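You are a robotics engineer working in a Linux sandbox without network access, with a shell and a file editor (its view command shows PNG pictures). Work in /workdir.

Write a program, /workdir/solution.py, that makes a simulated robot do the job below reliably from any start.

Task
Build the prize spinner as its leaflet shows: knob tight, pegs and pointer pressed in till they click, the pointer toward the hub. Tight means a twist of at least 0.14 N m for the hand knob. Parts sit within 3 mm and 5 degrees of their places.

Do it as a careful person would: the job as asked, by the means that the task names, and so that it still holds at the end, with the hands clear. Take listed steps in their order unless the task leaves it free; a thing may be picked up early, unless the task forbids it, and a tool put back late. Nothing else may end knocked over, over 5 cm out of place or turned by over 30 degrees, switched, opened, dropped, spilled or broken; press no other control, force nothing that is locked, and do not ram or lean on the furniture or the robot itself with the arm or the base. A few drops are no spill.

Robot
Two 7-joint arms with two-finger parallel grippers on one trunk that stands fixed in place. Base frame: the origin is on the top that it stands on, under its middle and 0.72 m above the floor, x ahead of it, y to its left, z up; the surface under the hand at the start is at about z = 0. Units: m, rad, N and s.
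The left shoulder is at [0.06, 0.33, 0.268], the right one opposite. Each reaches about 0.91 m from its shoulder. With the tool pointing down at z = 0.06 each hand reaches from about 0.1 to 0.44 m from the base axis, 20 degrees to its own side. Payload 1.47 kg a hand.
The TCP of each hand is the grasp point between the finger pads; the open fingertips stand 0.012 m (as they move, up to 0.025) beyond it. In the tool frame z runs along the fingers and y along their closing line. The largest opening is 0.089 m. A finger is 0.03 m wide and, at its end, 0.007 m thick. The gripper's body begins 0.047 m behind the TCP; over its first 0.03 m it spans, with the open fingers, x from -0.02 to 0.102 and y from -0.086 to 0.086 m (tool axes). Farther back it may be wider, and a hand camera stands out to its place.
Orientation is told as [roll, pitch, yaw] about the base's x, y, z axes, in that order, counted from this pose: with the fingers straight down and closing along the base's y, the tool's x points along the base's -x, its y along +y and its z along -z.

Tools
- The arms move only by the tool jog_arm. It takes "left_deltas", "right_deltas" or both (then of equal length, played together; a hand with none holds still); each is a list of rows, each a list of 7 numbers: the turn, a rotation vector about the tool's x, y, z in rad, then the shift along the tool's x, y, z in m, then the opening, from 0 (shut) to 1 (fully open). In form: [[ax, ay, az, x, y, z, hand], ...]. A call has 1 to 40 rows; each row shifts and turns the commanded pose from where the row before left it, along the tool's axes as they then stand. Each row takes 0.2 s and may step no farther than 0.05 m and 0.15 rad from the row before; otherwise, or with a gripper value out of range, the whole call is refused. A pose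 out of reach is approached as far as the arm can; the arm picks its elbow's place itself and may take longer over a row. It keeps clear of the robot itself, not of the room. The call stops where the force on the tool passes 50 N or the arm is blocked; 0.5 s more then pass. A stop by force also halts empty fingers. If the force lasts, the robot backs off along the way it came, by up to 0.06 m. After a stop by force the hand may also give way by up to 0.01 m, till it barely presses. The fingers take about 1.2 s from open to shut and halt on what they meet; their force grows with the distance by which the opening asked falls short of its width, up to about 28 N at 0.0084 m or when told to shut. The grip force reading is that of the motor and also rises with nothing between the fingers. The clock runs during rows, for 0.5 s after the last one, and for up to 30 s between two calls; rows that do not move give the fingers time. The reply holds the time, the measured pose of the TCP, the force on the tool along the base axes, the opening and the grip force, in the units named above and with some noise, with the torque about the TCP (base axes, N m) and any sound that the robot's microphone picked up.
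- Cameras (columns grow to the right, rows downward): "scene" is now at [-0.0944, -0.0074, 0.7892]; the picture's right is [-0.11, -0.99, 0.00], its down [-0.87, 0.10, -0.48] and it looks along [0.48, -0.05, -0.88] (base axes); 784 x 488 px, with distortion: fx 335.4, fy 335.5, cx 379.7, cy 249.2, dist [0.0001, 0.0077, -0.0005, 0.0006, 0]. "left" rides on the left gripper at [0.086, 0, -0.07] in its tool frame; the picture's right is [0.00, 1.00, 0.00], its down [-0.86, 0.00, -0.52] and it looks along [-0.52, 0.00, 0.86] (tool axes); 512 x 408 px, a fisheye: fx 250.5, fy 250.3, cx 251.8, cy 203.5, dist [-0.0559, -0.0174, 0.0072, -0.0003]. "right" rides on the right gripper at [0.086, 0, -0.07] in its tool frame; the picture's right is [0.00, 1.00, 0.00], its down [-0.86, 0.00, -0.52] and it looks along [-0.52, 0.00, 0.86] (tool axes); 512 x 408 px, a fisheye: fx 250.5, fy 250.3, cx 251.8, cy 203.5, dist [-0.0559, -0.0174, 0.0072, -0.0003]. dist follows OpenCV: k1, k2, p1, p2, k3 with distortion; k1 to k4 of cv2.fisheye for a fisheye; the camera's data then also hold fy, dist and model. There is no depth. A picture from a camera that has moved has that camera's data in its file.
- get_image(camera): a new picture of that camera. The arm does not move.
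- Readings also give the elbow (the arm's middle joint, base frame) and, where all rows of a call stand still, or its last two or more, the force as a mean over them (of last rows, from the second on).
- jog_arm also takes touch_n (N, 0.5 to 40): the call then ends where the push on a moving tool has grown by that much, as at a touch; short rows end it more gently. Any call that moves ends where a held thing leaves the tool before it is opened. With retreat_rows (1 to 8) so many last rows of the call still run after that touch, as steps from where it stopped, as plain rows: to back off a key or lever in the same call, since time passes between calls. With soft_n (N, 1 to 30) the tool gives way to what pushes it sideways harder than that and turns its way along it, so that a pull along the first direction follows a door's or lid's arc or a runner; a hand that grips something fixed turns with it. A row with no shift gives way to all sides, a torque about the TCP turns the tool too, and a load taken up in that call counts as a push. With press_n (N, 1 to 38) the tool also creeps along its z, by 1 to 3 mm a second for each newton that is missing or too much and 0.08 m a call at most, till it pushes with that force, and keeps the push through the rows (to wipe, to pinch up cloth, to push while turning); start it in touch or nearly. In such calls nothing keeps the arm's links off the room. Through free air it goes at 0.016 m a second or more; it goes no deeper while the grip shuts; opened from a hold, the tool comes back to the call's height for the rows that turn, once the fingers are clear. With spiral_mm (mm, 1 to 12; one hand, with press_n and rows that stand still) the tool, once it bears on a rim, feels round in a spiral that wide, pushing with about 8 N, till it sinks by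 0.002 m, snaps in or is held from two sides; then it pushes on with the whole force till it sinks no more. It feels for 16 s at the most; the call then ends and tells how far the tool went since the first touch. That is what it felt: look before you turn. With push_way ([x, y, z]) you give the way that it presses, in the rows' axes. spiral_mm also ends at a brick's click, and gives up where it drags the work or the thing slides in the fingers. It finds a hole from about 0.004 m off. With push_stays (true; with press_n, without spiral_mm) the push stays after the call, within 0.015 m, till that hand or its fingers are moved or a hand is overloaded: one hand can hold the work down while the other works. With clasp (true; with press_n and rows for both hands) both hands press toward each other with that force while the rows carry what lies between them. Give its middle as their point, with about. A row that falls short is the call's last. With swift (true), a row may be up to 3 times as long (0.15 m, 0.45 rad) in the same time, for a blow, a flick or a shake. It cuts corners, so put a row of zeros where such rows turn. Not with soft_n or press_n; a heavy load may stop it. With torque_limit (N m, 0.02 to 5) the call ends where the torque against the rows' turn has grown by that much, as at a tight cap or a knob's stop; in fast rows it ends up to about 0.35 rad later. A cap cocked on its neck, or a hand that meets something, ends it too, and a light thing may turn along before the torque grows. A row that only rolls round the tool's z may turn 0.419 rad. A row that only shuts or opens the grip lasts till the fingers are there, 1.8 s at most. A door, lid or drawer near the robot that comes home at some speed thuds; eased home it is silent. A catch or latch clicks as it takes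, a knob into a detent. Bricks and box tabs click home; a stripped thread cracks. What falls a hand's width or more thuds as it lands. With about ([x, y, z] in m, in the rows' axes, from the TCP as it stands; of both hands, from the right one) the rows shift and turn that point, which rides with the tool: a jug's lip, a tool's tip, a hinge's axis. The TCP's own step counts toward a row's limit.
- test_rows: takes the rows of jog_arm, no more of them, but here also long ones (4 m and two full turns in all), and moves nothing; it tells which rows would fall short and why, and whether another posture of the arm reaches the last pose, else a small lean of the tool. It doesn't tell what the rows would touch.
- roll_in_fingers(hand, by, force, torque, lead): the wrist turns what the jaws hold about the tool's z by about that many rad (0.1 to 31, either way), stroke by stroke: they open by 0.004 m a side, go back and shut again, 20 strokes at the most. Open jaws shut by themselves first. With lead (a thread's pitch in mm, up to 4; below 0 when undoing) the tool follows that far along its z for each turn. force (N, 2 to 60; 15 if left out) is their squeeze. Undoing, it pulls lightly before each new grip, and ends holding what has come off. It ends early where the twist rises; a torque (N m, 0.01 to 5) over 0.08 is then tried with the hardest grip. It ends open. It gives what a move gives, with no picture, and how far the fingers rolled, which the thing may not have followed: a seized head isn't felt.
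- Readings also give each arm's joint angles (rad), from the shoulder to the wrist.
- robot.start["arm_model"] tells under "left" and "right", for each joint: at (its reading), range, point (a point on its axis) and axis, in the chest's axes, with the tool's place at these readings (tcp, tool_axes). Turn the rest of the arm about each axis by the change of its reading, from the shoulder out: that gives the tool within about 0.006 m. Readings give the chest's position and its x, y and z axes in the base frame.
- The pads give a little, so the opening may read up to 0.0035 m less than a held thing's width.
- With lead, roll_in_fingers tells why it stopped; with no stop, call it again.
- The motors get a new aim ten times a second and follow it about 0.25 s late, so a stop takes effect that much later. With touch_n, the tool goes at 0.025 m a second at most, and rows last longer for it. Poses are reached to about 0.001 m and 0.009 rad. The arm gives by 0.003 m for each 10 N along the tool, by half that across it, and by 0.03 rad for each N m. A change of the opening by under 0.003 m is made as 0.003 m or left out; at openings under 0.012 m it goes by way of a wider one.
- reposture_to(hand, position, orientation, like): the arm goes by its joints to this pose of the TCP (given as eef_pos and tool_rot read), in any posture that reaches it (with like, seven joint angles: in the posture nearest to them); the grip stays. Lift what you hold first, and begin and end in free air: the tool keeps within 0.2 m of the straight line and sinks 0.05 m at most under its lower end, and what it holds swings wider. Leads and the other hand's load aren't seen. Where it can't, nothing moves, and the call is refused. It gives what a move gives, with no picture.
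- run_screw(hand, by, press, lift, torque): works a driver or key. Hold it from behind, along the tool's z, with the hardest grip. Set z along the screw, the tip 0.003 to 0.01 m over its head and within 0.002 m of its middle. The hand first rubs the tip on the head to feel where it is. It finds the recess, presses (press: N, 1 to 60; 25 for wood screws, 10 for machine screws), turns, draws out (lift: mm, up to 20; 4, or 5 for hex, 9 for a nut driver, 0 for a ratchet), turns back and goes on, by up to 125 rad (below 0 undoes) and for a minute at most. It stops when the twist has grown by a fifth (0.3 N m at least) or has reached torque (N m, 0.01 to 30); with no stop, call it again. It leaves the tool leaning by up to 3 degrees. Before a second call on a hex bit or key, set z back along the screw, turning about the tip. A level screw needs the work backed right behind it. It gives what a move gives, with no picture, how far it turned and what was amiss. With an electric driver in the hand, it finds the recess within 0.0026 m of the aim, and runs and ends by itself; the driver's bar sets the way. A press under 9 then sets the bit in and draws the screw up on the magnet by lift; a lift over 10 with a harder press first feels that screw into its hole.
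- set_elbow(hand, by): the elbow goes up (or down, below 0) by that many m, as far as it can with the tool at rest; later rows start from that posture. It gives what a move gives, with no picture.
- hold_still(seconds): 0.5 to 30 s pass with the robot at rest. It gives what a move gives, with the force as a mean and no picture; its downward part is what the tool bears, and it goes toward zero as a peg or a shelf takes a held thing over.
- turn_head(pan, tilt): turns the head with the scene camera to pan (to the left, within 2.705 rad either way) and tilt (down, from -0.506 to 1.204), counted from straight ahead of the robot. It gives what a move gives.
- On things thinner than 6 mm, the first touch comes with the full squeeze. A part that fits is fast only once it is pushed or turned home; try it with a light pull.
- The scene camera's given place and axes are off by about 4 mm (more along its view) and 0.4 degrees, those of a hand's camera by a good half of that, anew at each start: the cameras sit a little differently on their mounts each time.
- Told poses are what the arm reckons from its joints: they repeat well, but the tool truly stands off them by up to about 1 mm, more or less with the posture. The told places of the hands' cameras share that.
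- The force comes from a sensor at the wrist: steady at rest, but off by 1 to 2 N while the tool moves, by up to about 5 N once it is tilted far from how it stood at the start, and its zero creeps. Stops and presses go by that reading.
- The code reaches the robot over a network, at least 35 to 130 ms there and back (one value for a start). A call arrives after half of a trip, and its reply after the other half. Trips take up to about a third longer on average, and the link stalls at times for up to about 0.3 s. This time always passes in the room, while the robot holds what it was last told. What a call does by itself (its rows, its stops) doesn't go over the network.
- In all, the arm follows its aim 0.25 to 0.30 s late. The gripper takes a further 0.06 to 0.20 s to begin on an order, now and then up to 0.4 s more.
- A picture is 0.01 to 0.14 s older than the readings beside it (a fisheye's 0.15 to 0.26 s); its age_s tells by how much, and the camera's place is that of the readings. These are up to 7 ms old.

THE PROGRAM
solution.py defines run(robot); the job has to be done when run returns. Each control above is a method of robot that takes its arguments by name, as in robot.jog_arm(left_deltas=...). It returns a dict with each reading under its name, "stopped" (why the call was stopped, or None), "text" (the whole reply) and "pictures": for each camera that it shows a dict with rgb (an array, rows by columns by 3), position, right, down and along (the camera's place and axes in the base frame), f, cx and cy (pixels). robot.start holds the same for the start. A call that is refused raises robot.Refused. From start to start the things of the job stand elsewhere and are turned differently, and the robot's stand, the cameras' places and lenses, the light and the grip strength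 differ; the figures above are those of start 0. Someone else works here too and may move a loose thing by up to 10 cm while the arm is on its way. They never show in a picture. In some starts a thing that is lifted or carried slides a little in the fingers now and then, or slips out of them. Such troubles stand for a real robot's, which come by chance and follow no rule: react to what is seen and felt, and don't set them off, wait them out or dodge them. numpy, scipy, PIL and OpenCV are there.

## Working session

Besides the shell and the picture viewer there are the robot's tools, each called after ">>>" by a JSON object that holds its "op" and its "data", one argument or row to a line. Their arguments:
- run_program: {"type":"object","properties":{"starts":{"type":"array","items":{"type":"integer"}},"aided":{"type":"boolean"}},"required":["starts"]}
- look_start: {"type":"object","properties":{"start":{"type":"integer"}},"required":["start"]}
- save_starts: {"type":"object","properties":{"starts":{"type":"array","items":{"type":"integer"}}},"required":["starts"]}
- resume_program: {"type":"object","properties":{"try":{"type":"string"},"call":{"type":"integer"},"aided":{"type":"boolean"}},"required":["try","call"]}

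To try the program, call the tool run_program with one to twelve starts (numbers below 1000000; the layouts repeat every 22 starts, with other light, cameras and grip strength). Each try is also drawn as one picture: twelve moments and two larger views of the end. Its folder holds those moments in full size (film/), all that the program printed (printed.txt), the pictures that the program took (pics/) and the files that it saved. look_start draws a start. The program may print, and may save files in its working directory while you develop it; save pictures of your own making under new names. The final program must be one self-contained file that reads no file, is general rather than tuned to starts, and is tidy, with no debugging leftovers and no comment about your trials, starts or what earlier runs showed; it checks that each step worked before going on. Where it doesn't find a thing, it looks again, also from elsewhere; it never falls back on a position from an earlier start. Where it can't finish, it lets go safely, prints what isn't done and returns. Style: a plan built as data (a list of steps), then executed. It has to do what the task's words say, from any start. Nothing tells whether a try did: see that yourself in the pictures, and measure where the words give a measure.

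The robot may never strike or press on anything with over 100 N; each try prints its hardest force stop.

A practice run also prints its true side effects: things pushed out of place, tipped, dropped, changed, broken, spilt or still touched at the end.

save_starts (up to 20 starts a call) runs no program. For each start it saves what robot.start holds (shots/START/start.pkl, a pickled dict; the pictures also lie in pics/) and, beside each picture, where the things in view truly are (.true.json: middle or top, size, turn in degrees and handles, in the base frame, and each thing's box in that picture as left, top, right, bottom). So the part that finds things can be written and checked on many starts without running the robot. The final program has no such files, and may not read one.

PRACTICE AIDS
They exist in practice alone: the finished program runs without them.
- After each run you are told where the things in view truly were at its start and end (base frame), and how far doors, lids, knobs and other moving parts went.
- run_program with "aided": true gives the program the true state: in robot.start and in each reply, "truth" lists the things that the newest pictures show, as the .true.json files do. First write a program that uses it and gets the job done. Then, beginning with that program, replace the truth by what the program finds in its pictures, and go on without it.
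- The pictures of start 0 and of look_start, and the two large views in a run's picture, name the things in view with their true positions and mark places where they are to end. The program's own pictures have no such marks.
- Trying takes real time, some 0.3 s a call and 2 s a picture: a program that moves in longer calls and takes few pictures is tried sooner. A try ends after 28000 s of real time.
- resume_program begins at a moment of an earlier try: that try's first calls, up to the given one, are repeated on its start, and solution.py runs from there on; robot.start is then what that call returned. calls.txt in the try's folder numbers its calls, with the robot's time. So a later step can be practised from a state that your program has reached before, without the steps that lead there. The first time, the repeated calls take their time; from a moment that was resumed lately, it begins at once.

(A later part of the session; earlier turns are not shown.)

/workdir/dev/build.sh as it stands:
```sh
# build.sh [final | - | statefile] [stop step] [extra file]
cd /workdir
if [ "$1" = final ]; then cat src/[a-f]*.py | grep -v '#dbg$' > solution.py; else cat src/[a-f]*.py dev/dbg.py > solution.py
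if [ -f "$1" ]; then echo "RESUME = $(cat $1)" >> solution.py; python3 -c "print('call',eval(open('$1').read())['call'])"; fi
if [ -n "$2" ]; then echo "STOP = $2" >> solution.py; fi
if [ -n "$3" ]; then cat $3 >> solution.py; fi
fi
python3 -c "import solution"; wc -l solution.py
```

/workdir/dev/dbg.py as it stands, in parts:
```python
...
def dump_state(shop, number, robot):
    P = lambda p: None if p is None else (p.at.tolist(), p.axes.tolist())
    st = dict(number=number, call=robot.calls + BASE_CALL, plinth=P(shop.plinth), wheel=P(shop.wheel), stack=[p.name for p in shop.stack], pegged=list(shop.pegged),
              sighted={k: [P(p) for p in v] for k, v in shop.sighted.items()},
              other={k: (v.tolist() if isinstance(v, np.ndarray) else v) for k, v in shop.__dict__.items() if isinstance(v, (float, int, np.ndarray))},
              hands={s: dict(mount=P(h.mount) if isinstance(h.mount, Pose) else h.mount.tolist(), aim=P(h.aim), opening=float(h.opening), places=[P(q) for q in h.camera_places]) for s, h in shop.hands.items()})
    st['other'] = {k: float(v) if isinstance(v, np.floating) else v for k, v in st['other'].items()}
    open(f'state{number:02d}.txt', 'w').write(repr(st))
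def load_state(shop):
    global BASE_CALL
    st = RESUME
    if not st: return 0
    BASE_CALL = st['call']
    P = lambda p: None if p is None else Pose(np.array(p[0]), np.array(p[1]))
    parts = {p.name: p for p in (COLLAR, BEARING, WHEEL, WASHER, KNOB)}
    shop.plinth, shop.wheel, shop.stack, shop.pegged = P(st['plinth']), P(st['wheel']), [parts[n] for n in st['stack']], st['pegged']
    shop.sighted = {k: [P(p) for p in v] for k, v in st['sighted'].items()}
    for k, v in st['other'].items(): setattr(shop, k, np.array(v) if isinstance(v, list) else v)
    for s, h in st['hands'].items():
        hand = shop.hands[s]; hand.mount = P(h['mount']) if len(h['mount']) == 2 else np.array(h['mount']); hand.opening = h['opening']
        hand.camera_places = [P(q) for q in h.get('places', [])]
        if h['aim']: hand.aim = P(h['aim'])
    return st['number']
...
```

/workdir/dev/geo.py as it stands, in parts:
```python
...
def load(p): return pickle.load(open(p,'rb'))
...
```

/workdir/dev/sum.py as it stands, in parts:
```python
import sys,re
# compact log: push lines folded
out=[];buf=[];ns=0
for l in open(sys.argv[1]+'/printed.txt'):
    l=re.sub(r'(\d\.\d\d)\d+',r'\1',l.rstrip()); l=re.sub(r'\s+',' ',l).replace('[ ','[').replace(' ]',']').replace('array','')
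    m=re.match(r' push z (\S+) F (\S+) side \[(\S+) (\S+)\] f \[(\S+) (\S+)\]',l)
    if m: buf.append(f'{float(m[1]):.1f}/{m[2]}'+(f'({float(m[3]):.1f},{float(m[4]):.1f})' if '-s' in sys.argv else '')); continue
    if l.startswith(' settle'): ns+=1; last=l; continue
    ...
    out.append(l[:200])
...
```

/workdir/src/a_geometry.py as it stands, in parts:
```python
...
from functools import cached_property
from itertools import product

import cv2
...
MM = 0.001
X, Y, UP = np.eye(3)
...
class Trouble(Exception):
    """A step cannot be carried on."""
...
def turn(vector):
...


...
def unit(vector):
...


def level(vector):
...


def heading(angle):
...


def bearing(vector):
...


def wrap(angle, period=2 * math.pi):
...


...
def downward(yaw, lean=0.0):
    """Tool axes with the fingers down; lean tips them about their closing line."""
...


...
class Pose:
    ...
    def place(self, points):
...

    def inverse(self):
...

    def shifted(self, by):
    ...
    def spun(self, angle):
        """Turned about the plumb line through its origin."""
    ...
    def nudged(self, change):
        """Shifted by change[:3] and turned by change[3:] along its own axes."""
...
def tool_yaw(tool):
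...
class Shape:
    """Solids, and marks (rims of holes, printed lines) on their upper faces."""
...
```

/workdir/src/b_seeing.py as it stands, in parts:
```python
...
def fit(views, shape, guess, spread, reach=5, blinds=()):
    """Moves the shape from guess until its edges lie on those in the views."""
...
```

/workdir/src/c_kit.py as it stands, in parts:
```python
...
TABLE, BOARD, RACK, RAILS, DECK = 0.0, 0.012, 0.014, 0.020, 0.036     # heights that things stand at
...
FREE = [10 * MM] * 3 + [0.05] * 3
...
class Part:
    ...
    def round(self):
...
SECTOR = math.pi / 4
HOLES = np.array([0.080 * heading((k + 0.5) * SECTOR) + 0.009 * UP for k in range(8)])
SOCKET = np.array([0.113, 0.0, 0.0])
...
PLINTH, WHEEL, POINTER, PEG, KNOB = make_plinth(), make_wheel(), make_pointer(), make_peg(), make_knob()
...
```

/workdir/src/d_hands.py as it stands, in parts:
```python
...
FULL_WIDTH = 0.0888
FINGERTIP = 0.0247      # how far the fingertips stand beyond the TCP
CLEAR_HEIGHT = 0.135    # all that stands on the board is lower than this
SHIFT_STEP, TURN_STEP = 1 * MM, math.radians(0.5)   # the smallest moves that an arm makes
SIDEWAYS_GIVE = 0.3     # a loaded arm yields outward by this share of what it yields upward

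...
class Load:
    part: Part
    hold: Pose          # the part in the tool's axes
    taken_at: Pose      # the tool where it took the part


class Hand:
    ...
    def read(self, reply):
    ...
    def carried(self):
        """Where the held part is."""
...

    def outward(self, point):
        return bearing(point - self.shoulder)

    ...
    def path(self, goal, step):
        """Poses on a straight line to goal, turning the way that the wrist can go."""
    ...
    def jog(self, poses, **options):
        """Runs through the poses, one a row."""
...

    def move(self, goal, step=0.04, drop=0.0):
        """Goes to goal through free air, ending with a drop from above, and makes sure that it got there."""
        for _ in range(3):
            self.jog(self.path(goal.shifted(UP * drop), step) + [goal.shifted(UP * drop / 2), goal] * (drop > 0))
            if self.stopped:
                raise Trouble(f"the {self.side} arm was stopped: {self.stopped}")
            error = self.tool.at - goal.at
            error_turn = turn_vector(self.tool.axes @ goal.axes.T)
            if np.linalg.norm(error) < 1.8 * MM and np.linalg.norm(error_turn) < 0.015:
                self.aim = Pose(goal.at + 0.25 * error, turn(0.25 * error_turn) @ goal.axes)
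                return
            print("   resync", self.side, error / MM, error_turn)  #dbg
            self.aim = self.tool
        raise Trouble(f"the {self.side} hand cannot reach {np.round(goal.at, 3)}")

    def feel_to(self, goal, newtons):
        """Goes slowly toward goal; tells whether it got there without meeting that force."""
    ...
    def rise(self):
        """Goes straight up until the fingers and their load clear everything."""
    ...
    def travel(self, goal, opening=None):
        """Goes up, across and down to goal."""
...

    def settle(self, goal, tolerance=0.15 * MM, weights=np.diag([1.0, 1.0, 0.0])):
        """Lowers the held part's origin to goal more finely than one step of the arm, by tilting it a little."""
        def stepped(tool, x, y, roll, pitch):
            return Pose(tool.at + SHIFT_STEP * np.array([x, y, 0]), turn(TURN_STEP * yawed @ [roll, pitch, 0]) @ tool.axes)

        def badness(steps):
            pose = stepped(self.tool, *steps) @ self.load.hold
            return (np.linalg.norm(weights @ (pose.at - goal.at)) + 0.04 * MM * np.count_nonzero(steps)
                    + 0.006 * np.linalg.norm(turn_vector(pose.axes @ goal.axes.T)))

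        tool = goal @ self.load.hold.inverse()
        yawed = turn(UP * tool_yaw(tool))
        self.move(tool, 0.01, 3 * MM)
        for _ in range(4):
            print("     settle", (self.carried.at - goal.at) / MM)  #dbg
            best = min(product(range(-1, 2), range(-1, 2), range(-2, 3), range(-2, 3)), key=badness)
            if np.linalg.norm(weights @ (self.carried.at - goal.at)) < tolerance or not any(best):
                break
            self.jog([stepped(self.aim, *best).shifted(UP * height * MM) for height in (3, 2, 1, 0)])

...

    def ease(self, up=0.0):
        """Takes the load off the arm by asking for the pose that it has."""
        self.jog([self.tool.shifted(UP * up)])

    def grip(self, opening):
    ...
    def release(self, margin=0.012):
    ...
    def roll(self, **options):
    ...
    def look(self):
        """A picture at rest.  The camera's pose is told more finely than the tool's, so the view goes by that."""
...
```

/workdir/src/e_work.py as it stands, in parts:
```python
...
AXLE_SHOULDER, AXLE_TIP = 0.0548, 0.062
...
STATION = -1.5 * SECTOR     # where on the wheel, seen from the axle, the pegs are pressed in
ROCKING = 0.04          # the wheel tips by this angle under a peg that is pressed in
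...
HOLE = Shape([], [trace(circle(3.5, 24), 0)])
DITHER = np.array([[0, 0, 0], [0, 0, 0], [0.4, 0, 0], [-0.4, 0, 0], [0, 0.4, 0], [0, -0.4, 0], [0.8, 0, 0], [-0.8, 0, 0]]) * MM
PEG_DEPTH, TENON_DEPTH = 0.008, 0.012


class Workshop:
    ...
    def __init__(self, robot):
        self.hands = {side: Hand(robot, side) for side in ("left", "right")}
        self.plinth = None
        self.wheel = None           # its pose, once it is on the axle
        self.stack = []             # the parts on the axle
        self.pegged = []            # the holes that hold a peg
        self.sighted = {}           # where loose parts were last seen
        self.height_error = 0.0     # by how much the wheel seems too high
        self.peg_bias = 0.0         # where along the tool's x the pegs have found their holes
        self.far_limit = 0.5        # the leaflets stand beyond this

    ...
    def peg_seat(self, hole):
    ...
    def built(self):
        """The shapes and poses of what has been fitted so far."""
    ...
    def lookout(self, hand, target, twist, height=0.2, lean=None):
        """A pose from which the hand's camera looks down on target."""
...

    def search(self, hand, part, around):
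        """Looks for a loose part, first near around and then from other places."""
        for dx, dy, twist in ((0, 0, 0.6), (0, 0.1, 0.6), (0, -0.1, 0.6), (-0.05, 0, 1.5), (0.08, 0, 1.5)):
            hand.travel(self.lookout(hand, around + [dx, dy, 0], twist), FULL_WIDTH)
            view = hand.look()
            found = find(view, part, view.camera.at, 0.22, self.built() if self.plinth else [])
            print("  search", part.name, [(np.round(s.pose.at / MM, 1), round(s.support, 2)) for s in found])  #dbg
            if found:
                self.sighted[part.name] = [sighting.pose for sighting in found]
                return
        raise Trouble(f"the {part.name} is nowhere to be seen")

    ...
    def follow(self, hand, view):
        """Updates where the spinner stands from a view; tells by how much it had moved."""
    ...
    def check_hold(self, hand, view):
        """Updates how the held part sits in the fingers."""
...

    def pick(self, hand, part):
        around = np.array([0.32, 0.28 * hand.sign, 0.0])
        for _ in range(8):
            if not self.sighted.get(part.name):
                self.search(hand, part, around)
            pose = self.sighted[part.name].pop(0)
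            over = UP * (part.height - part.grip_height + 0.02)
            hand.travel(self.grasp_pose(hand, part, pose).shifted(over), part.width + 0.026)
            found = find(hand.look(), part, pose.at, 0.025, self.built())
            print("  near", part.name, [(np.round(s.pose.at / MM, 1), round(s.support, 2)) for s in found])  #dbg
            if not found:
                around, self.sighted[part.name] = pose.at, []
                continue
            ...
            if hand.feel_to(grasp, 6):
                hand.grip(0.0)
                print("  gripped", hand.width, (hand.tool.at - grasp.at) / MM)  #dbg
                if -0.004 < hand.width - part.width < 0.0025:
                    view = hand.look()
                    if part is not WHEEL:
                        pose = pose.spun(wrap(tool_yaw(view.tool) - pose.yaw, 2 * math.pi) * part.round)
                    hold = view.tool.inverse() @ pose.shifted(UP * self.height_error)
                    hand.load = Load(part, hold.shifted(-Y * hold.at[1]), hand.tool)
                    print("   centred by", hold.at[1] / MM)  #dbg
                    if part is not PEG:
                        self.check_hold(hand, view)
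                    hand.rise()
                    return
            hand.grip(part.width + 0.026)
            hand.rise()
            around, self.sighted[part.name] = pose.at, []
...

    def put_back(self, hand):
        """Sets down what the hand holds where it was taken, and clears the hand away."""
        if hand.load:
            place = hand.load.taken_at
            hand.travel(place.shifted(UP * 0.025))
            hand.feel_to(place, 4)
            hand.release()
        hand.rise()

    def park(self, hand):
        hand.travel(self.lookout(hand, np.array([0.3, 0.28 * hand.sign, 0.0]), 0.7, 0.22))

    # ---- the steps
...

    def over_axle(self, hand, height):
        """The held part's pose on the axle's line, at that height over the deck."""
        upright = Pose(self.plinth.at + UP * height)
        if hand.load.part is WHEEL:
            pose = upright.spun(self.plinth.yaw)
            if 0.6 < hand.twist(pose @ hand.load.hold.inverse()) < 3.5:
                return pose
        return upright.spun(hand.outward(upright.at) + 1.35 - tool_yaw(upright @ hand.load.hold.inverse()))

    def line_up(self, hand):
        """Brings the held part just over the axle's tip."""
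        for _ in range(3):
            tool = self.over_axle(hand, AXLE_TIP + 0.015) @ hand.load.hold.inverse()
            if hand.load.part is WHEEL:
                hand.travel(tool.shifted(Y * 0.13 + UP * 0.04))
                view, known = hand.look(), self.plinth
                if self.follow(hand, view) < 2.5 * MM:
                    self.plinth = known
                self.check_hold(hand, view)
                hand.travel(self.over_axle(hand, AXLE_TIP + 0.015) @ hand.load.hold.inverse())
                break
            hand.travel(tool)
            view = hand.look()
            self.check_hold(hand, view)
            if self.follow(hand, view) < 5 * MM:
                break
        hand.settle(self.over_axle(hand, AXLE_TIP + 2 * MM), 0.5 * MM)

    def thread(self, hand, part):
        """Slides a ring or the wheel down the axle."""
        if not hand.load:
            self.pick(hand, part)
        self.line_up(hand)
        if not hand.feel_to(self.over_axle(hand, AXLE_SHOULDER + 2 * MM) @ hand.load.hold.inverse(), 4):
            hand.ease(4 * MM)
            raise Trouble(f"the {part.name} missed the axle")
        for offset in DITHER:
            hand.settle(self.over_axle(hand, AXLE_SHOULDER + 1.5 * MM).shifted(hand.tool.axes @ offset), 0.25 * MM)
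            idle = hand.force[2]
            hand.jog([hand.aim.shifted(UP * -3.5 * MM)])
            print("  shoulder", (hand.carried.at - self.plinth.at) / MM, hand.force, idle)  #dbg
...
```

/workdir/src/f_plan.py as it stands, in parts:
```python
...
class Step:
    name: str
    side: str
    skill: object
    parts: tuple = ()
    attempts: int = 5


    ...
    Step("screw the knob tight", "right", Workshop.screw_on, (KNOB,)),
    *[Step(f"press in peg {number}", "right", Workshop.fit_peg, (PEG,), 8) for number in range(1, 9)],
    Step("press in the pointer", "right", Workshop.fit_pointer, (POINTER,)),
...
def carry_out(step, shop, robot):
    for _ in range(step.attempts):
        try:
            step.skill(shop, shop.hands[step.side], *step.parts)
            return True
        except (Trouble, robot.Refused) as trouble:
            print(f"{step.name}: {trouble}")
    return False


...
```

```bash
cd /workdir; cp -r src src_v1; python3 - <<'E'
def sub(f,a,b,n=1):
    s=open(f).read(); assert s.count(a)>=1,(f,a); open(f,'w').write(s.replace(a,b,n))
def between(f,a,b,new):
    s=open(f).read(); i=s.index(a); j=s.index(b,i) if b else len(s); open(f,'w').write(s[:i]+new+s[j:])
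H='src/d_hands.py'; W='src/e_work.py'
sub('src/a_geometry.py','from itertools import product\n','')
sub(H,'SHIFT_STEP, TURN_STEP = 1 * MM, math.radians(0.5)   # the smallest moves that an arm makes\n','')
sub(H,'    taken_at: Pose      # the tool where it took the part','    home: Pose          # where the part stood')
sub(H,'''    def move(self, goal, step=0.04, drop=0.0):
        """Goes to goal through free air, ending with a drop from above, and makes sure that it got there."""
        for _ in range(3):
            self.jog(self.path(goal.shifted(UP * drop), step) + [goal.shifted(UP * drop / 2), goal] * (drop > 0))
''','''    def move(self, goal, step=0.04):
        """Goes to goal through free air and makes sure that it got there."""
        for _ in range(3):
            self.jog(self.path(goal, step))
''')
sub(H,'''    def outward(self, point):''','''    def holding_at(self, pose):
        """The tool's pose that puts the held part at pose."""
        return pose @ self.load.hold.inverse()

    def outward(self, point):''')
between(H,'    def settle(','    def ease(','''    def tap_in(self, mouth, depth):
        """Finds the close fit that the held part enters at mouth by light taps around it; tells whether it is in."""
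        self.move(self.holding_at(mouth.shifted(UP * 2 * MM)), 0.01)
        idle, middle = self.force[2], self.aim.shifted(0.5 * level(mouth.at - self.carried.at))
        sink, taps, lift = 3 * MM, 0, []
        while taps < 36:
            spot = middle.shifted(0.24 * MM * math.sqrt(taps) * heading(2.4 * taps) - UP * sink)
            self.jog([spot.shifted(UP * height * MM) for height in lift] + [spot])
            force = self.force[2] - idle
            print("     tap", taps, np.round((self.carried.at - mouth.at) / MM, 1), round(force, 1))  #dbg
            if force > 1.5:
                sink, taps, lift = sink - MM * (force > 5), taps + 1, [4, 4, 2]
            elif mouth.at[2] - self.carried.at[2] < depth:
                sink, lift = sink + 1.2 * MM, []
            else:
                return True
        self.ease(5 * MM)
        return False

    def push(self, anchor, line, idle):
        """Presses down step by step, keeping the tool's point anchor on the plumb line through line.

        Yields that point's height and the force beyond idle that the hand has taken up.
        """
        stiff, force = 0.0, 0.0
        while True:
            step = (1.0 if force < 6 else 1.8) * MM
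            before = self.tool.place(anchor)
            astray = level(line - before)
            astray[abs(astray) < 0.5 * MM] = 0
            give = SIDEWAYS_GIVE * stiff * step * heading(self.outward(line))
            self.jog([self.aim.shifted(0.6 * astray - give - UP * step)])
            if self.stopped:
                raise Trouble(f"the {self.side} arm was stopped: {self.stopped}")
            height, force = self.tool.place(anchor)[2], self.force[2] - idle
            stiff = np.clip(1 - (before[2] - height) / step, 0, 1) * (force > 1.5)
            print("     push z %.2f F %.1f side %s f %s" % (height / MM, force, np.round((self.tool.place(anchor) - line)[:2] / MM, 2), self.force[:2]))  #dbg
            yield height, force

''')
sub(H,'''        self.jog([self.tool.shifted(UP * up)])''','''        self.jog([self.tool.shifted(UP * up * share) for share in ((0.2, 0.5, 1) if up else (0,))])''')
s=open(W).read().replace(' @ hand.load.hold.inverse()','@@@')
open(W,'w').write(s)
between(W,'DITHER =','PEG_DEPTH','')
sub(W,"        self.peg_bias = 0.0         # where along the tool's x the pegs have found their holes\n","        self.peg_tries = []         # how far beside its hole a peg was aimed, and whether it went in\n")
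sub(W,"hand.load = Load(part, hold.shifted(-Y * hold.at[1]), hand.tool)","hand.load = Load(part, hold.shifted(-Y * hold.at[1]), pose.shifted(UP * self.height_error))")
between(W,'    def put_back(','    def park(','''    def put_back(self, hand):
        """Sets down what the hand holds where it was taken, and clears the hand away."""
        if hand.load:
            home = hand.load.home
            hand.travel(hand.holding_at(home.shifted(UP * 0.02)))
            if abs(home.at[2] - RACK) < 1.5 * MM:
                hand.tap_in(home.shifted(UP * RACK_DEPTH), 2 * MM)
            hand.feel_to(hand.aim.shifted(UP * (home.at[2] - hand.carried.at[2])), 3)
            hand.release()
        hand.rise()

''')
between(W,'    def over_axle(',None,'''    def over_axle(self, hand, height):
        """The held part's pose on the axle's line, at that height over the deck."""
        upright = Pose(self.plinth.at + UP * height)
        if hand.load.part is WHEEL:
            pose = upright.spun(self.plinth.yaw)
            if 0.6 < hand.twist(hand.holding_at(pose)) < 3.5:
                return pose
        return upright.spun(hand.outward(upright.at) + 1.35 - tool_yaw(hand.holding_at(upright)))

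    def line_up(self, hand):
        """Brings the held part just over the axle's tip."""
        for _ in range(3):
            tool = hand.holding_at(self.over_axle(hand, AXLE_TIP + 0.015))
            if hand.load.part is WHEEL:
                hand.travel(tool.shifted(Y * 0.13 + UP * 0.04))
                view, known = hand.look(), self.plinth
                if self.follow(hand, view) < 2.5 * MM:
                    self.plinth = known
                self.check_hold(hand, view)
                hand.travel(hand.holding_at(self.over_axle(hand, AXLE_TIP + 0.015)))
                break
            hand.travel(tool)
            view = hand.look()
            self.check_hold(hand, view)
            if self.follow(hand, view) < 5 * MM:
                break
        hand.move(hand.holding_at(self.over_axle(hand, AXLE_TIP + 2 * MM)), 0.01)

    def thread(self, hand, part):
        """Slides a ring or the wheel down the axle."""
        if part not in self.stack:
            self.pick(hand, part)
            self.line_up(hand)
            if not (hand.feel_to(hand.holding_at(self.over_axle(hand, AXLE_SHOULDER + 2 * MM)), 4)
                    and hand.tap_in(self.over_axle(hand, AXLE_SHOULDER), 3 * MM)):
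                hand.move(hand.tool.shifted(UP * 0.012))
                raise Trouble(f"the {part.name} did not slide onto the axle")
            seat = self.seat(part).at[2] + 1.5 * MM
            for _ in range(4):
                hand.feel_to(hand.aim.shifted(UP * (seat - hand.carried.at[2])), 4)
                print("  lowered to", (hand.carried.at - self.plinth.at) / MM, hand.force)  #dbg
                if hand.carried.at[2] < seat + 2.5 * MM:
                    break
            pose = hand.carried
            hand.ease()
            hand.release()
            hand.rise()
            if part is WHEEL:
                self.wheel = self.seat(WHEEL).spun(pose.yaw - self.plinth.yaw)
            self.stack.append(part)
        else:
            self.overlook(hand)
        self.check_seated(hand, part)

    def check_seated(self, hand, part):
        view = hand.look()
        self.follow(hand, view)
        if part is WHEEL:
            sighting = fit([view], part.shape, self.wheel, FREE)
        else:
            blinds = [(PLINTH.shape, self.plinth)]
            sighting = fit([view], part.shape, self.seat(part), [0.2 * MM, 0.2 * MM, 3 * MM, 0, 0, 0], 3, blinds)
        print("  seated", part.name, (sighting.pose.at - self.seat(part).at) / MM, sighting.support)  #dbg
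        if sighting.support < 0.35 or abs(sighting.pose.at[2] - self.seat(part).at[2]) > 3 * MM:
            raise Trouble(f"the {part.name} is not seated")

    def start_thread(self, hand, part):
        """Turns the knob onto the thread until it holds against a light pull."""
        self.pick(hand, part)
        self.line_up(hand)
        idle = hand.force[2]
        if hand.feel_to(hand.aim.shifted(UP * -0.008), 2.5):
            raise Trouble("the knob missed the axle")
        print("  knob touch", (hand.carried.at - self.plinth.at) / MM, hand.force)  #dbg
        hand.jog([hand.aim.spun(-0.1 * n) for n in range(1, 8)], press_n=4)
        print("  knob start", (hand.carried.at - self.plinth.at) / MM, hand.force, hand.torque)  #dbg
        hand.ease(1.5 * MM)
        print("  knob pull", (hand.carried.at - self.plinth.at) / MM, hand.force, idle)  #dbg
        hand.ease()
        hand.release(0.008)
        self.stack.append(part)

    def screw_on(self, hand, part):
        """Starts the knob on the thread and turns it tight."""
        if part not in self.stack:
            self.start_thread(hand, part)
        on_axle = level(self.plinth.at)
        for _ in range(6):
            height = min(hand.tool.at[2], self.seat(part).at[2] + 0.006 + part.grip_height + FINGERTIP)
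            hand.travel(Pose(on_axle + UP * height, downward(hand.outward(on_axle) + 0.8)), part.width + 0.008)
            hand.roll(by=25, force=15, torque=0.2, lead=1.0)
            print("  rolled", (hand.tool.at - self.plinth.at) / MM, hand.stopped, hand.force, hand.twist(hand.tool))  #dbg
            if hand.stopped:
                break
        hand.grip(0.0)
        idle = hand.torque[2]
        for _ in range(8):
            hand.jog([hand.aim.spun(-0.01)])
            twist = hand.torque[2] - idle
            print("  twist", twist, np.degrees(tool_yaw(hand.tool)), idle)  #dbg
            if twist > TIGHT:
                break
        hand.ease()
        hand.grip(part.width + 0.012)
        if twist <= TIGHT:
            raise Trouble("the knob is not tight yet")
        hand.rise()
        self.check_seated(hand, part)

    def station_hole(self):
        """The empty hole that is nearest to the station."""
        def way(hole):
            return abs(wrap(bearing(self.peg_seat(hole).at - self.wheel.at) - self.plinth.yaw - STATION))
        return min(set(range(len(HOLES))) - set(self.pegged), key=way)

    def over_hole(self, hand, point, tilt=ROCKING):
        """The tool's pose that holds the peg's end at point, its top tilted outward, with the camera outside."""
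        outward = bearing(point - self.wheel.at)
        upright = Pose(point).spun(outward + math.pi - tool_yaw(hand.holding_at(Pose(point))))
        return hand.holding_at(Pose(point, turn(tilt * np.cross(UP, heading(outward))) @ upright.axes))

    def aim_peg(self, hand):
        """Holds the peg over the next hole and sees both in one picture; gives the hole and its mouth."""
        for _ in range(5):
            mouth = self.wheel.place(HOLES[self.station_hole()])
            hand.travel(self.over_hole(hand, mouth + UP * 0.02))
            view = hand.look()
            self.check_hold(hand, view)
            try:
                self.follow(hand, view)
            except Trouble:
                self.overlook(hand)
                self.follow(hand, hand.look())
                continue
            hole = self.station_hole()
            rim = fit([view], HOLE, Pose(self.wheel.place(HOLES[hole])), [MM, MM, 0, 0, 0, 0], 3,
                      [(PEG.shape, view.tool @ hand.load.hold)])
            print("   rim", (rim.pose.at - self.wheel.place(HOLES[hole])) @ view.tool.axes / MM, "sup %.2f" % rim.support, rim.count)  #dbg
            if rim.support > 0.7 and rim.count >= 14 and np.linalg.norm(rim.pose.at - mouth) < 0.012:
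                return hole, rim.pose.at
        raise Trouble("the next hole is not to be seen")

    def try_hole(self, hand, mouth):
        """Slides the tilted peg across the hole, rights it and presses; tells whether it clicked home."""
        outward = unit(level(mouth - self.wheel.at))
        along = np.cross(UP, outward)
        target = mouth + along * likeliest_offset(self.peg_tries)

        def pose(tilt, out, height):
            return self.over_hole(hand, target + (outward * out + UP * height) * MM, tilt)

        hand.move(pose(PEG_TILT, -1.5, 3), 0.01)
        idle = hand.force[2]
        hand.jog([pose(PEG_TILT, -1.5, height) for height in (1.5, 0, -1.2)])
        offset = (hand.carried.at - mouth) @ along
        hand.jog([pose(PEG_TILT, out, -2) for out in (-1.5, -0.9, -0.3, 0.3, 0.9, 0.9)]
                 + [pose(tilt, out, height) for tilt, out, height in np.linspace([PEG_TILT, 0.9, -2], [ROCKING, 0.5, -3.6], 6)[1:]])
        print("  try aim %.2f at %.2f" % ((target - mouth) @ along / MM, offset / MM), (hand.carried.at - mouth) @ outward / MM, hand.force)  #dbg
        depths, forces = [mouth[2] - hand.carried.at[2]], [hand.force[2] - idle]
        clicked = False
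        for height, force in hand.push(hand.load.hold.at, target + outward * 0.4 * MM, idle):
            depths.append(mouth[2] - height)
            forces.append(max(force, forces[-1]))
            clicked = clicked or hand.clicked
            if clicked and (force > 5 or depths[-1] > RIM_DEPTH + PEG_DEPTH + MM) and not hand.clicked:
                break
            firm = max(2.5, forces[0])
            if not clicked and force > firm + 2:
                softness = (depths[-1] - np.interp(firm, forces, depths)) / (force - firm)
                print("   slope", softness / MM, "depth", depths[-1] / MM)  #dbg
                if softness < (0.2 if force > 6 else 0.1) * MM:
                    slid = np.interp(firm, forces, depths) - RIM_DEPTH
                    hand.load.hold = hand.load.hold.nudged(np.r_[UP * slid * (abs(slid) > 0.7 * MM), 0, 0, 0])
                    break
            if force > 25 or depths[-1] > RIM_DEPTH + PEG_DEPTH + 3 * MM:
                break
        self.peg_tries.append((offset, clicked))
        return clicked

    def fit_peg(self, hand, part, number):
        """Presses a peg into the next hole and turns the wheel on by it."""
        if len(self.pegged) < number:
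            self.pick(hand, part)
            for _ in range(10):
                hole, mouth = self.aim_peg(hand)
                if self.try_hole(hand, mouth):
                    break
                hand.ease(0.01)
            else:
                raise Trouble("the peg does not find its hole")
            self.pegged.append(hole)
            pose = hand.carried
            hand.ease(2.5 * MM)
            hand.release(1.5 * MM)
            self.wheel = self.wheel.spun(wrap(bearing(pose.at - self.wheel.at) - bearing(self.peg_seat(hole).at - self.wheel.at)))
            view = hand.look()  #dbg
            seat = self.peg_seat(hole)
            print("  truth", [(t["centre"], t["tilt"]) for t in hand.robot.truth if "peg" in t["name"] and t["centre"][2] > .05])  #dbg
            self.crank(hand, wrap(self.plinth.yaw + STATION + SECTOR - bearing(seat.at - self.wheel.at)))
            hand.look()  #dbg

    def crank(self, hand, angle):
        """Turns the wheel by the peg that stands loosely between the fingers."""
        axle = Pose(self.wheel.at)
        arm = axle.inverse() @ hand.aim
        count = max(1, math.ceil(abs(angle) / 0.07))
        shares = 0.5 - 0.5 * np.cos(np.linspace(0, math.pi, count + 1)[1:])
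        hand.jog([axle.spun(angle * share) @ arm for share in shares])
        self.wheel = self.wheel.spun(angle)
        hand.grip(PEG.width + 0.014)
        hand.rise()

    def fit_pointer(self, hand, part):
        """Presses the pointer into its socket, its tip toward the hub."""
        self.pick(hand, part)

        def over_socket(height):
            return self.plinth @ Pose(SOCKET + UP * height)

        hand.travel(hand.holding_at(over_socket(0.008)))
        view = hand.look()
        self.check_hold(hand, view)
        self.follow(hand, view)
        blinds = self.built() + [(part.shape, view.tool @ hand.load.hold)]
        sighting = fit([view], PLINTH.shape, self.plinth, [0.5 * MM, 0.5 * MM, 0.5 * MM, 0, 0, 0.05], 8, blinds)
        print("  plinth", sighting.pose.at / MM, np.degrees(sighting.pose.yaw), sighting.support, sighting.count)  #dbg
        self.plinth = sighting.pose
        sighting = fit([view], Shape([], [PLINTH.shape.marks]), self.plinth, [MM, MM, 0, 0, 0, 0], 3, blinds)
        print("  socket", sighting.pose.at / MM, sighting.support, sighting.count)  #dbg
        self.plinth = sighting.pose
        mouth = over_socket(0).at
        idle = hand.force[2]
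        if not hand.tap_in(over_socket(0), 2 * MM):
            raise Trouble("the pointer missed its socket")
        for height, force in hand.push(hand.load.hold.at, hand.carried.at, idle):
            if force > 25 or height < mouth[2] - TENON_DEPTH - 1.5 * MM:
                break
        hand.ease()
        hand.release()
        hand.rise()
        hand.look()

    def clear_away(self, hand):
        self.overlook(hand)  #dbg
        hand.look()  #dbg
        self.park(hand)
''')
s=open(W).read(); assert '@@@' not in s, s[s.index('@@@')-200:s.index('@@@')+50]
sub(W,'''    def pick(self, hand, part):
        around =''','''    def pick(self, hand, part):
        """Takes up a loose part, unless the hand holds it already."""
        if hand.load:
            return
        around =''')
sub(W,'''    def search(self''','''    def overlook(self, hand):
        """Goes to where the hand's camera sees the whole spinner."""
        hand.travel(self.lookout(hand, self.plinth.at, 0.7, 0.21), None if hand.load else FULL_WIDTH)

    def search(self''')
sub(W,'PEG_DEPTH, TENON_DEPTH = 0.008, 0.012\n','''PEG_DEPTH, TENON_DEPTH, RACK_DEPTH = 0.008, 0.012, 0.0065
PEG_TILT = 0.26         # a tilted peg dips into its hole from farther off
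RIM_DEPTH = 3.3 * MM    # how far the rocking wheel's rim sinks under a peg
TIGHT = 0.18            # N m, with a margin over what is asked


def likeliest_offset(tries):
    """Where beside a hole's seen place a peg should go in, given where pegs did and did not."""
    offsets = np.linspace(-1.5, 1.5, 31) * MM

    def chance(aim):
        return 0.03 + 0.7 * np.exp(-0.5 * ((aim - offsets) / (0.5 * MM)) ** 2)

    belief = np.exp(-0.5 * (offsets / (0.5 * MM)) ** 2)
    for aim, went_in in tries:
        belief *= chance(aim) if went_in else 1 - chance(aim)
    return max(offsets, key=lambda aim: belief @ chance(aim))
''')
sub('src/f_plan.py','Workshop.fit_peg, (PEG,), 8)','Workshop.fit_peg, (PEG, number))')
sub('src/f_plan.py','    parts: tuple = ()','    details: tuple = ()')
sub('src/f_plan.py','*step.parts','*step.details')
sub('dev/dbg.py',"pegged=list(shop.pegged),","pegged=list(shop.pegged), tries=[(float(a), bool(b)) for a, b in shop.peg_tries],")
sub('dev/dbg.py',"places=[P(q) for q in h.camera_places])","places=[P(q) for q in h.camera_places], middles=[float(m) for m in h.middles])")
sub('dev/dbg.py',"        if h['aim']:","        hand.middles = h.get('middles', [])\n        if h['aim']:")
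sub('dev/dbg.py',"    shop.sighted =","    shop.peg_tries = st.get('tries', [])\n    shop.sighted =")
E
sh dev/build.sh dev/st0_8.txt
```

```text
call 160
1307 solution.py
```

>>> {"op": "resume_program", "data": {
  "try": "020_start0",
  "call": 160,
  "aided": true
}}

```text
start 0: the program crashed; ended at 834 s after 413 calls; force stops 1, the hardest at 67 N; side effects: spinner wheel is still touched; spinner peg4 is still touched; picture: runs/032_start0/film.png
truly, at the start (base frame, m): spinner plinth middle [0.304, -0.084, 0.055], turned -91.0 degrees; axle collar middle [0.233, 0.322, 0.019], turned -91.0 degrees; thrust bearing middle [0.232, 0.247, 0.017], turned -91.0 degrees; thick washer middle [0.366, -0.402, 0.022], turned -91.0 degrees; painted wheel middle [0.405, 0.268, 0.026], turned -91.0 degrees; wheel peg middle [0.222, -0.228, 0.029], turned -1.0 degrees; wheel peg middle [0.222, -0.286, 0.029], turned -1.0 degrees; wheel peg middle [0.221, -0.344, 0.029], turned -1.0 degrees; wheel peg middle [0.221, -0.402, 0.029], turned -1.0 degrees; wheel peg middle [0.282, -0.228, 0.029], turned -1.0 degrees; wheel peg middle [0.282, -0.286, 0.029], turned -1.0 degrees; wheel peg middle [0.281, -0.344, 0.029], turned -1.0 degrees; wheel peg middle [0.281, -0.402, 0.029], turned -1.0 degrees; hand knob middle [0.367, -0.324, 0.023], turned -1.0 degrees; wheel pointer middle [0.366, -0.244, 0.046], turned -91.0 degrees; spinner board middle [0.344, -0.034, 0.013], turned -91.0 degrees
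truly, at the end (base frame, m): spinner plinth middle [0.319, -0.12, 0.06], turned -83.0 degrees; thick washer middle [0.296, -0.123, 0.094], turned 130.0 degrees; painted wheel middle [0.295, -0.123, 0.079], turned -177.0 degrees; wheel peg middle [0.371, -0.15, 0.079], turned 86.0 degrees; wheel peg middle [0.26, -0.051, 0.083], turned -109.0 degrees; wheel peg middle [0.321, -0.047, 0.082], turned -139.0 degrees; wheel peg middle [0.221, -0.402, 0.029], turned -1.0 degrees; wheel peg middle [0.293, -0.226, 0.078], turned 9.0 degrees; wheel peg middle [0.219, -0.097, 0.084], turned -64.0 degrees; wheel peg middle [0.223, -0.158, 0.083], turned -12.0 degrees; wheel peg middle [0.367, -0.088, 0.08], turned -169.0 degrees; hand knob middle [0.296, -0.122, 0.108], turned 106.0 degrees; wheel pointer middle [0.366, -0.244, 0.046], turned -91.0 degrees; spinner board middle [0.344, -0.034, 0.013], turned -91.0 degrees; leaflet middle [0.626, -0.291, 0.133], turned -92.0 degrees; leaflet middle [0.632, 0.17, 0.133], turned -90.0 degrees
   slope 0.48805861913010273 depth 13.414442151341438
     push z 54.98 F 28.1 side [0.3  0.25] f [ 0.8 -4.9]
   slope 0.40263170576644414 depth 13.7166121267953
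   resync right [-0.7744  0.0325 -2.0051] [ 0.0004 -0.0021  0.0012]
   middle 0.26782450787853074
   hold peg [-2.5745 -0.0007 -0.5181] [0.     0.5339 0.    ] sup 0.58 46
   resync right [ 0.1942 -0.8256  1.7463] [-0.001   0.0003  0.002 ]
   resync right [ 0.8942 -0.0256  1.8463] [-0.0028 -0.0004  0.    ]
   middle 0.24831311048695293
press in peg 7: the wheel is not to be seen on the axle
   resync right [-0.5398  0.6986 -1.6981] [ 0.0013  0.0003 -0.0022]
   middle None
   hold peg [2.1174 0.0005 0.4057] [-0.      1.1314  0.    ] sup 0.61 43
   middle 0.2541408411363133
press in peg 7: the wheel is not to be seen on the axle
   middle None
   hold peg [0.3291 0.0001 0.0563] [-0.      1.5278 -0.    ] sup 0.66 43
   middle 0.25599007670482066
press in peg 7: the wheel is not to be seen on the axle
   middle None
   hold peg [0.2491 0.     0.0358] [-0.      0.8191  0.    ] sup 0.63 43
   middle 0.26131934783851785
press in peg 7: the wheel is not to be seen on the axle
   middle 0.22458619040564842
   hold peg [0.0494 0.     0.0064] [-0.      0.4318 -0.    ] sup 0.65 43
   middle 0.2685101176559124
press in peg 7: the wheel is not to be seen on the axle
   ~ 413 jog_arm ['stops so far: 1, the hardest at 67 N', 'stopped in row 4 (right hand): the force on the tool passed its limit at 67 N (the readings are from after the stop); the commanded pose is now the measured one']
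Traceback (most recent call last):
  File "solution.py", line 1253, in run
    shop.put_back(shop.hands[step.side])
    ~~~~~~~~~~~~~^^^^^^^^^^^^^^^^^^^^^^^
  File "solution.py", line 931, in put_back
    hand.travel(hand.holding_at(home.shifted(UP * 0.02)))
    ~~~~~~~~~~~^^^^^^^^^^^^^^^^^^^^^^^^^^^^^^^^^^^^^^^^^^
  File "solution.py", line 661, in travel
    self.move(goal, 0.03)
    ~~~~~~~~~^^^^^^^^^^^^
  File "solution.py", line 630, in move
    raise Trouble(f"the {self.side} arm was stopped: {self.stopped}")
<run_path>.Trouble: the right arm was stopped: stopped in row 4 (right hand): the force on the tool passed its limit at 67 N (the readings are from after the stop); the commanded pose is now the measured one
```

```bash
cd /workdir; python3 dev/sum.py runs/032_start0 | grep -v -E "middle|rim|follow|centred|gripped|near|search" | cut -c1-260
```

```text
== press in peg 1 (call 0, look 0, t 349)
 hold peg [-0.42 -0. -0.08] [-0. -0.20 0.] sup 0.88 44
 try aim 0.00 at 0.68 0.30 [0.8 -1.1 2.9]
   65.6/5.0 <0.04 depth 3.14>
 hold peg [-0.18 -0. -0.03] [-0. 0.03 -0.] sup 0.82 44
 try aim -0.20 at 0.65 0.56 [0.3 -0.1 3.3]
   65.5/4.6 65.5/5.2 65.3/7.5 <0.11 depth 3.43>
 hold peg [0.07 0. 0.01] [0. 0.12 0.] sup 0.82 44
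 try aim -0.30 at -0.37 0.09 [0.5 0.5 1.5]
   65.1/2.4 64.2/3.7 64.0/4.5 63.6/6.2 <0.38 depth 5.06> 63.1/8.0 <0.35 depth 5.56> 61.8/9.1 <0.49 depth 6.86> 60.8/10.4 <0.53 depth 7.86> 59.8/13.0 <0.49 depth 8.85> SNAP 56.2/10.0 55.9/12.8
 truth [([0.31, -0.15, 0.07], 4)]
== press in peg 2 (call 49, look 8, t 407)
 hold peg [-0.49 0. -0.1] [-0. -0.52 0.] sup 0.87 41
 try aim -0.30 at 0.07 -0.24 [0.9 -0.6 1.7]
   65.4/2.2 65.3/4.3 65.2/6.2 <0.05 depth 3.53>
 hold peg [0.16 -0. 0.03] [0. 0.62 -0.] sup 0.88 41
 try aim -0.40 at -0.03 0.81 [0.3 0.3 0.6]
   65.2/2.6 65.0/5.2 <0.11 depth 3.75> 65.0/7.4 <0.04 depth 3.64>
 hold peg [0.75 -0. 0.15] [0. 2.50 0.] sup 0.85 43
 try aim -0.60 at -0.09 0.69 [0.2 -0.1 0.7]
   65.5/2.2 65.2/4.7 <0.11 depth 3.51> 64.8/6.6 <0.16 depth 3.91>
 hold peg [0.20 -0. 0.03] [0. 0.94 0.] sup 0.82 43
 try aim -0.70 at -0.50 0.11 [0.8 0. 1.9]
   65.2/3.3 65.0/5.1 <0.06 depth 3.65>
 hold peg [-0.29 0. -0.04] [-0. -0.64 -0.] sup 0.79 43
 try aim -0.70 at -0.63 0.54 [0.5 -0.3 0.2]
   65.0/0.7 64.5/1.4 63.7/2.9 63.5/3.9 63.2/5.3 <0.25 depth 5.52> 62.7/7.2 <0.25 depth 6.02> 61.6/8.3 <0.39 depth 7.12> 61.1/9.6 <0.39 depth 7.62> SNAP 57.7/6.2 57.1/8.9
 truth [([0.31, -0.15, 0.07], 5), ([0.35, -0.11, 0.07], 2)]
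== press in peg 3 (call 115, look 17, t 482)
 hold peg [0.54 0.00 0.10] [-0. -1.29 -0.] sup 0.66 41
 try aim -0.70 at -0.82 0.27 [0. 1. 3.4]
   65.8/4.5 65.7/4.5 65.2/6.8 <0.24 depth 3.45> 64.8/8.9 <0.24 depth 3.95> 63.4/9.1 <0.45 depth 5.25> 63.0/11.6 <0.37 depth 5.75> SNAP 59.0/8.7 58.8/10.9
 truth [([0.30, -0.15, 0.07], 1), ([0.35, -0.11, 0.07], 4), ([0.35, -0.05, 0.07], 2)]
== press in peg 4 (call 144, look 22, t 519)
 hold peg [-0.29 0. -0.06] [0. 0.03 -0.] sup 0.82 44
 try aim -0.70 at -0.34 0.78 [0.7 -1.1 3.]
   65.5/4.8 <0.04 depth 3.20>
 hold peg [0.36 -0. 0.07] [0. 1.26 -0.] sup 0.78 45
 try aim -0.80 at -0.46 0.10 [-0.1 1.6 1.8]
   64.8/2.8 64.0/4.1 63.9/5.3 <0.39 depth 4.77> 63.3/7.0 <0.37 depth 5.37> 62.8/9.3 <0.32 depth 5.86> 61.7/10.3 <0.42 depth 6.96> 60.8/12.4 <0.42 depth 7.87> SNAP 57.3/8.0 56.8/10.9
 truth [([0.35, -0.11, 0.07], 1), ([0.30, -0.15, 0.07], 4), ([0.35, -0.05, 0.07], 3), ([0.31, -0.00, 0.07], 2)]
== press in peg 5 (call 181, look 28, t 566)
 hold peg [-0.46 -0.00 -0.09] [-0. -0.15 -0.] sup 0.77 42
 try aim -0.80 at -1.15 0.97 [-0.2 0.1 3.4]
   65.3/5.0 65.2/7.0 <0.21 depth 3.46> 65.2/9.1 <0.13 depth 3.46>
 hold peg [0.14 0. 0.03] [0. 0.54 -0.] sup 0.78 42
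 try aim -0.70 at -0.24 0.85 [0.3 -0.1 6.3]
   67.3/8.7 <-0.00 depth 1.40>
 hold peg [-0.23 -0.00 -0.04] [-0. -2.08 0.] sup 0.73 41
 try aim -0.80 at -0.09 0.62 [-0.3 0.2 5.6]
   67.2/7.5 67.0/11.6 <0.06 depth 1.69>
 hold peg [-1.25 -0.00 -0.29] [0. -4.58 0.] sup 0.77 41
 try aim -0.80 at -0.36 0.91 [0.6 -0.2 0.8]
   65.1/3.4 64.9/5.4 <0.07 depth 3.81>
 hold peg [0.39 0.00 0.12] [-0. 0.90 -0.] sup 0.77 41
 try aim -0.80 at -0.57 0.75 [0.5 -0.7 1.1]
   64.5/2.0 63.7/3.5 63.4/5.0 <0.33 depth 5.29> 63.1/5.4 <0.38 depth 5.59> 62.7/6.9 <0.34 depth 5.98> 61.7/7.8 <0.47 depth 7.00> 60.7/10.4 <0.44 depth 7.99> 57.8/7.6 <1.26 depth 10.90> SNAP 56.5/8.8 56.1/11.8
 truth [([0.35, -0.06, 0.07], 0), ([0.34, -0.12, 0.07], 2), ([0.31, -0.01, 0.07], 3), ([0.25, -0.00, 0.07], 2), ([0.29, -0.15, 0.07], 3)]
== press in peg 6 (call 244, look 37, t 643)
 hold peg [-0.42 -0. -0.08] [-0. 0.10 0.] sup 0.80 45
 try aim -0.80 at -1.00 0.16 [0.4 -0.6 2.5]
   65.7/3.1 65.5/4.9 <0.08 depth 3.15>
 hold peg [0.11 0. 0.02] [-0. 0.68 0.] sup 0.81 43
 try aim -0.80 at -0.74 0.43 [0.5 -0.8 1.1]
   65.7/2.7 65.3/5.0 <0.16 depth 3.39> 65.2/6.9 <0.11 depth 3.49>
 hold peg [-0.02 -0. -0.00] [0. 0.25 -0.] sup 0.79 43
 try aim -0.80 at -0.68 0.75 [1. -0.9 2.7]
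   65.3/3.5 65.2/5.5 <0.07 depth 3.49>
 hold peg [0.17 0. 0.03] [-0. 0.48 0.] sup 0.69 43
 try aim -0.80 at -0.26 0.85 [0.3 0.2 0.3]
   65.6/2.7 65.4/5.0 <0.09 depth 3.31>
 hold peg [0.05 0. 0.01] [-0. 0.45 -0.] sup 0.78 43
 try aim -0.90 at -0.73 0.04 [0.3 0.7 0.2]
   65.5/1.5 65.4/4.5 65.4/4.4 65.2/6.1 <0.07 depth 3.53>
 hold peg [-0.10 -0. -0.01] [-0. -0.14 -0.] sup 0.86 43
 try aim -0.90 at -1.29 0.31 [0.2 0. 0.6]
   65.2/2.2 65.0/4.4 65.0/4.3 64.9/6.0 <0.07 depth 3.82>
 hold peg [0.05 0. 0.01] [0. 0.24 0.] sup 0.69 43
 try aim -0.80 at -0.77 0.57 [0.3 -0.5 0.8]
   65.3/2.3 65.2/3.1 65.1/4.8 <0.07 depth 3.64>
 hold peg [0.01 0. 0.00] [0. 0.21 0.] sup 0.72 43
 try aim -0.80 at -1.12 0.10 [0.3 0. 0.4]
   65.5/1.4 65.3/4.4 65.2/4.2 65.2/5.8 <0.07 depth 3.55>
 hold peg [-0.06 -0. -0.01] [-0. 0.07 -0.] sup 0.79 43
 try aim -0.30 at -0.12 -0.20 [-0.7 2.3 1.4]
   65.7/2.1 65.2/2.8 65.2/3.8 64.8/5.5 <0.17 depth 3.85> 63.6/6.5 <0.42 depth 5.05> 63.0/8.2 <0.40 depth 5.65> 61.4/8.6 <0.65 depth 7.35> 60.9/11.8 <0.48 depth 7.85> 60.5/14.2 <0.42 depth 8.25> 59.5/10.3 <0.75 depth 9.25> SNAP 56.2/13.4 56.0/16.8
 truth [([0.30, -0.15, 0.07], 6), ([0.31, -0.00, 0.07], 0), ([0.35, -0.05, 0.07], 1), ([0.25, -0.00, 0.07], 1), ([0.20, -0.04, 0.07], 1), ([0.35, -0.11, 0.07], 0)]
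== press in peg 7 (call 349, look 50, t 760)
 hold peg [-0.23 -0.00 -0.04] [-0. 0.10 -0.] sup 0.84 45
 try aim -0.10 at 0.06 -0.00 [0.1 1. 0.3]
   65.3/2.8 64.7/4.0 64.3/4.7 <0.45 depth 4.41> 63.7/6.3 <0.42 depth 5.00> 62.9/9.0 <0.36 depth 5.80> 61.8/9.3 <0.51 depth 6.91> 60.6/12.0 <0.49 depth 8.11> 59.8/13.7 <0.49 depth 8.90> 58.9/14.6 <0.52 depth 9.80> 57.7/15.8 <0.57 depth 11.00> 56.4/17.4 <0.59 de
 resync right [-0.77 0.03 -2.00] [0.00 -0.00 0.00]
 hold peg [-2.57 -0.00 -0.51] [0. 0.53 0.] sup 0.58 46
 resync right [0.19 -0.82 1.74] [-0.00 0.00 0.00]
 resync right [0.89 -0.02 1.84] [-0.00 -0.00 0.]
press in peg 7: the wheel is not to be seen on the axle
 resync right [-0.53 0.69 -1.69] [0.00 0.00 -0.00]
 hold peg [2.11 0.00 0.40] [-0. 1.13 0.] sup 0.61 43
press in peg 7: the wheel is not to be seen on the axle
 hold peg [0.32 0.00 0.05] [-0. 1.52 -0.] sup 0.66 43
press in peg 7: the wheel is not to be seen on the axle
 hold peg [0.24 0. 0.03] [-0. 0.81 0.] sup 0.63 43
press in peg 7: the wheel is not to be seen on the axle
 hold peg [0.04 0. 0.00] [-0. 0.43 -0.] sup 0.65 43
press in peg 7: the wheel is not to be seen on the axle
 ~ 413 jog_arm ['stops so far: 1, the hardest at 67 N', 'stopped in row 4 (right hand): the force on the tool passed its limit at 67 N (the readings are from after the stop); the commanded pose is now
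Traceback (most recent call last):
 File "solution.py", line 1253, in run
 shop.put_back(shop.hands[step.side])
 ~~~~~~~~~~~~~^^^^^^^^^^^^^^^^^^^^^^^
 File "solution.py", line 931, in put_back
 hand.travel(hand.holding_at(home.shifted(UP * 0.02)))
 ~~~~~~~~~~~^^^^^^^^^^^^^^^^^^^^^^^^^^^^^^^^^^^^^^^^^^
 File "solution.py", line 661, in travel
 self.move(goal, 0.03)
 ~~~~~~~~~^^^^^^^^^^^^
 File "solution.py", line 630, in move
 raise Trouble(f"the {self.side} arm was stopped: {self.stopped}")
<run_path>.Trouble: the right arm was stopped: stopped in row 4 (right hand): the force on the tool passed its limit at 67 N (the readings are from after the stop); the commanded pose is now the measu
```

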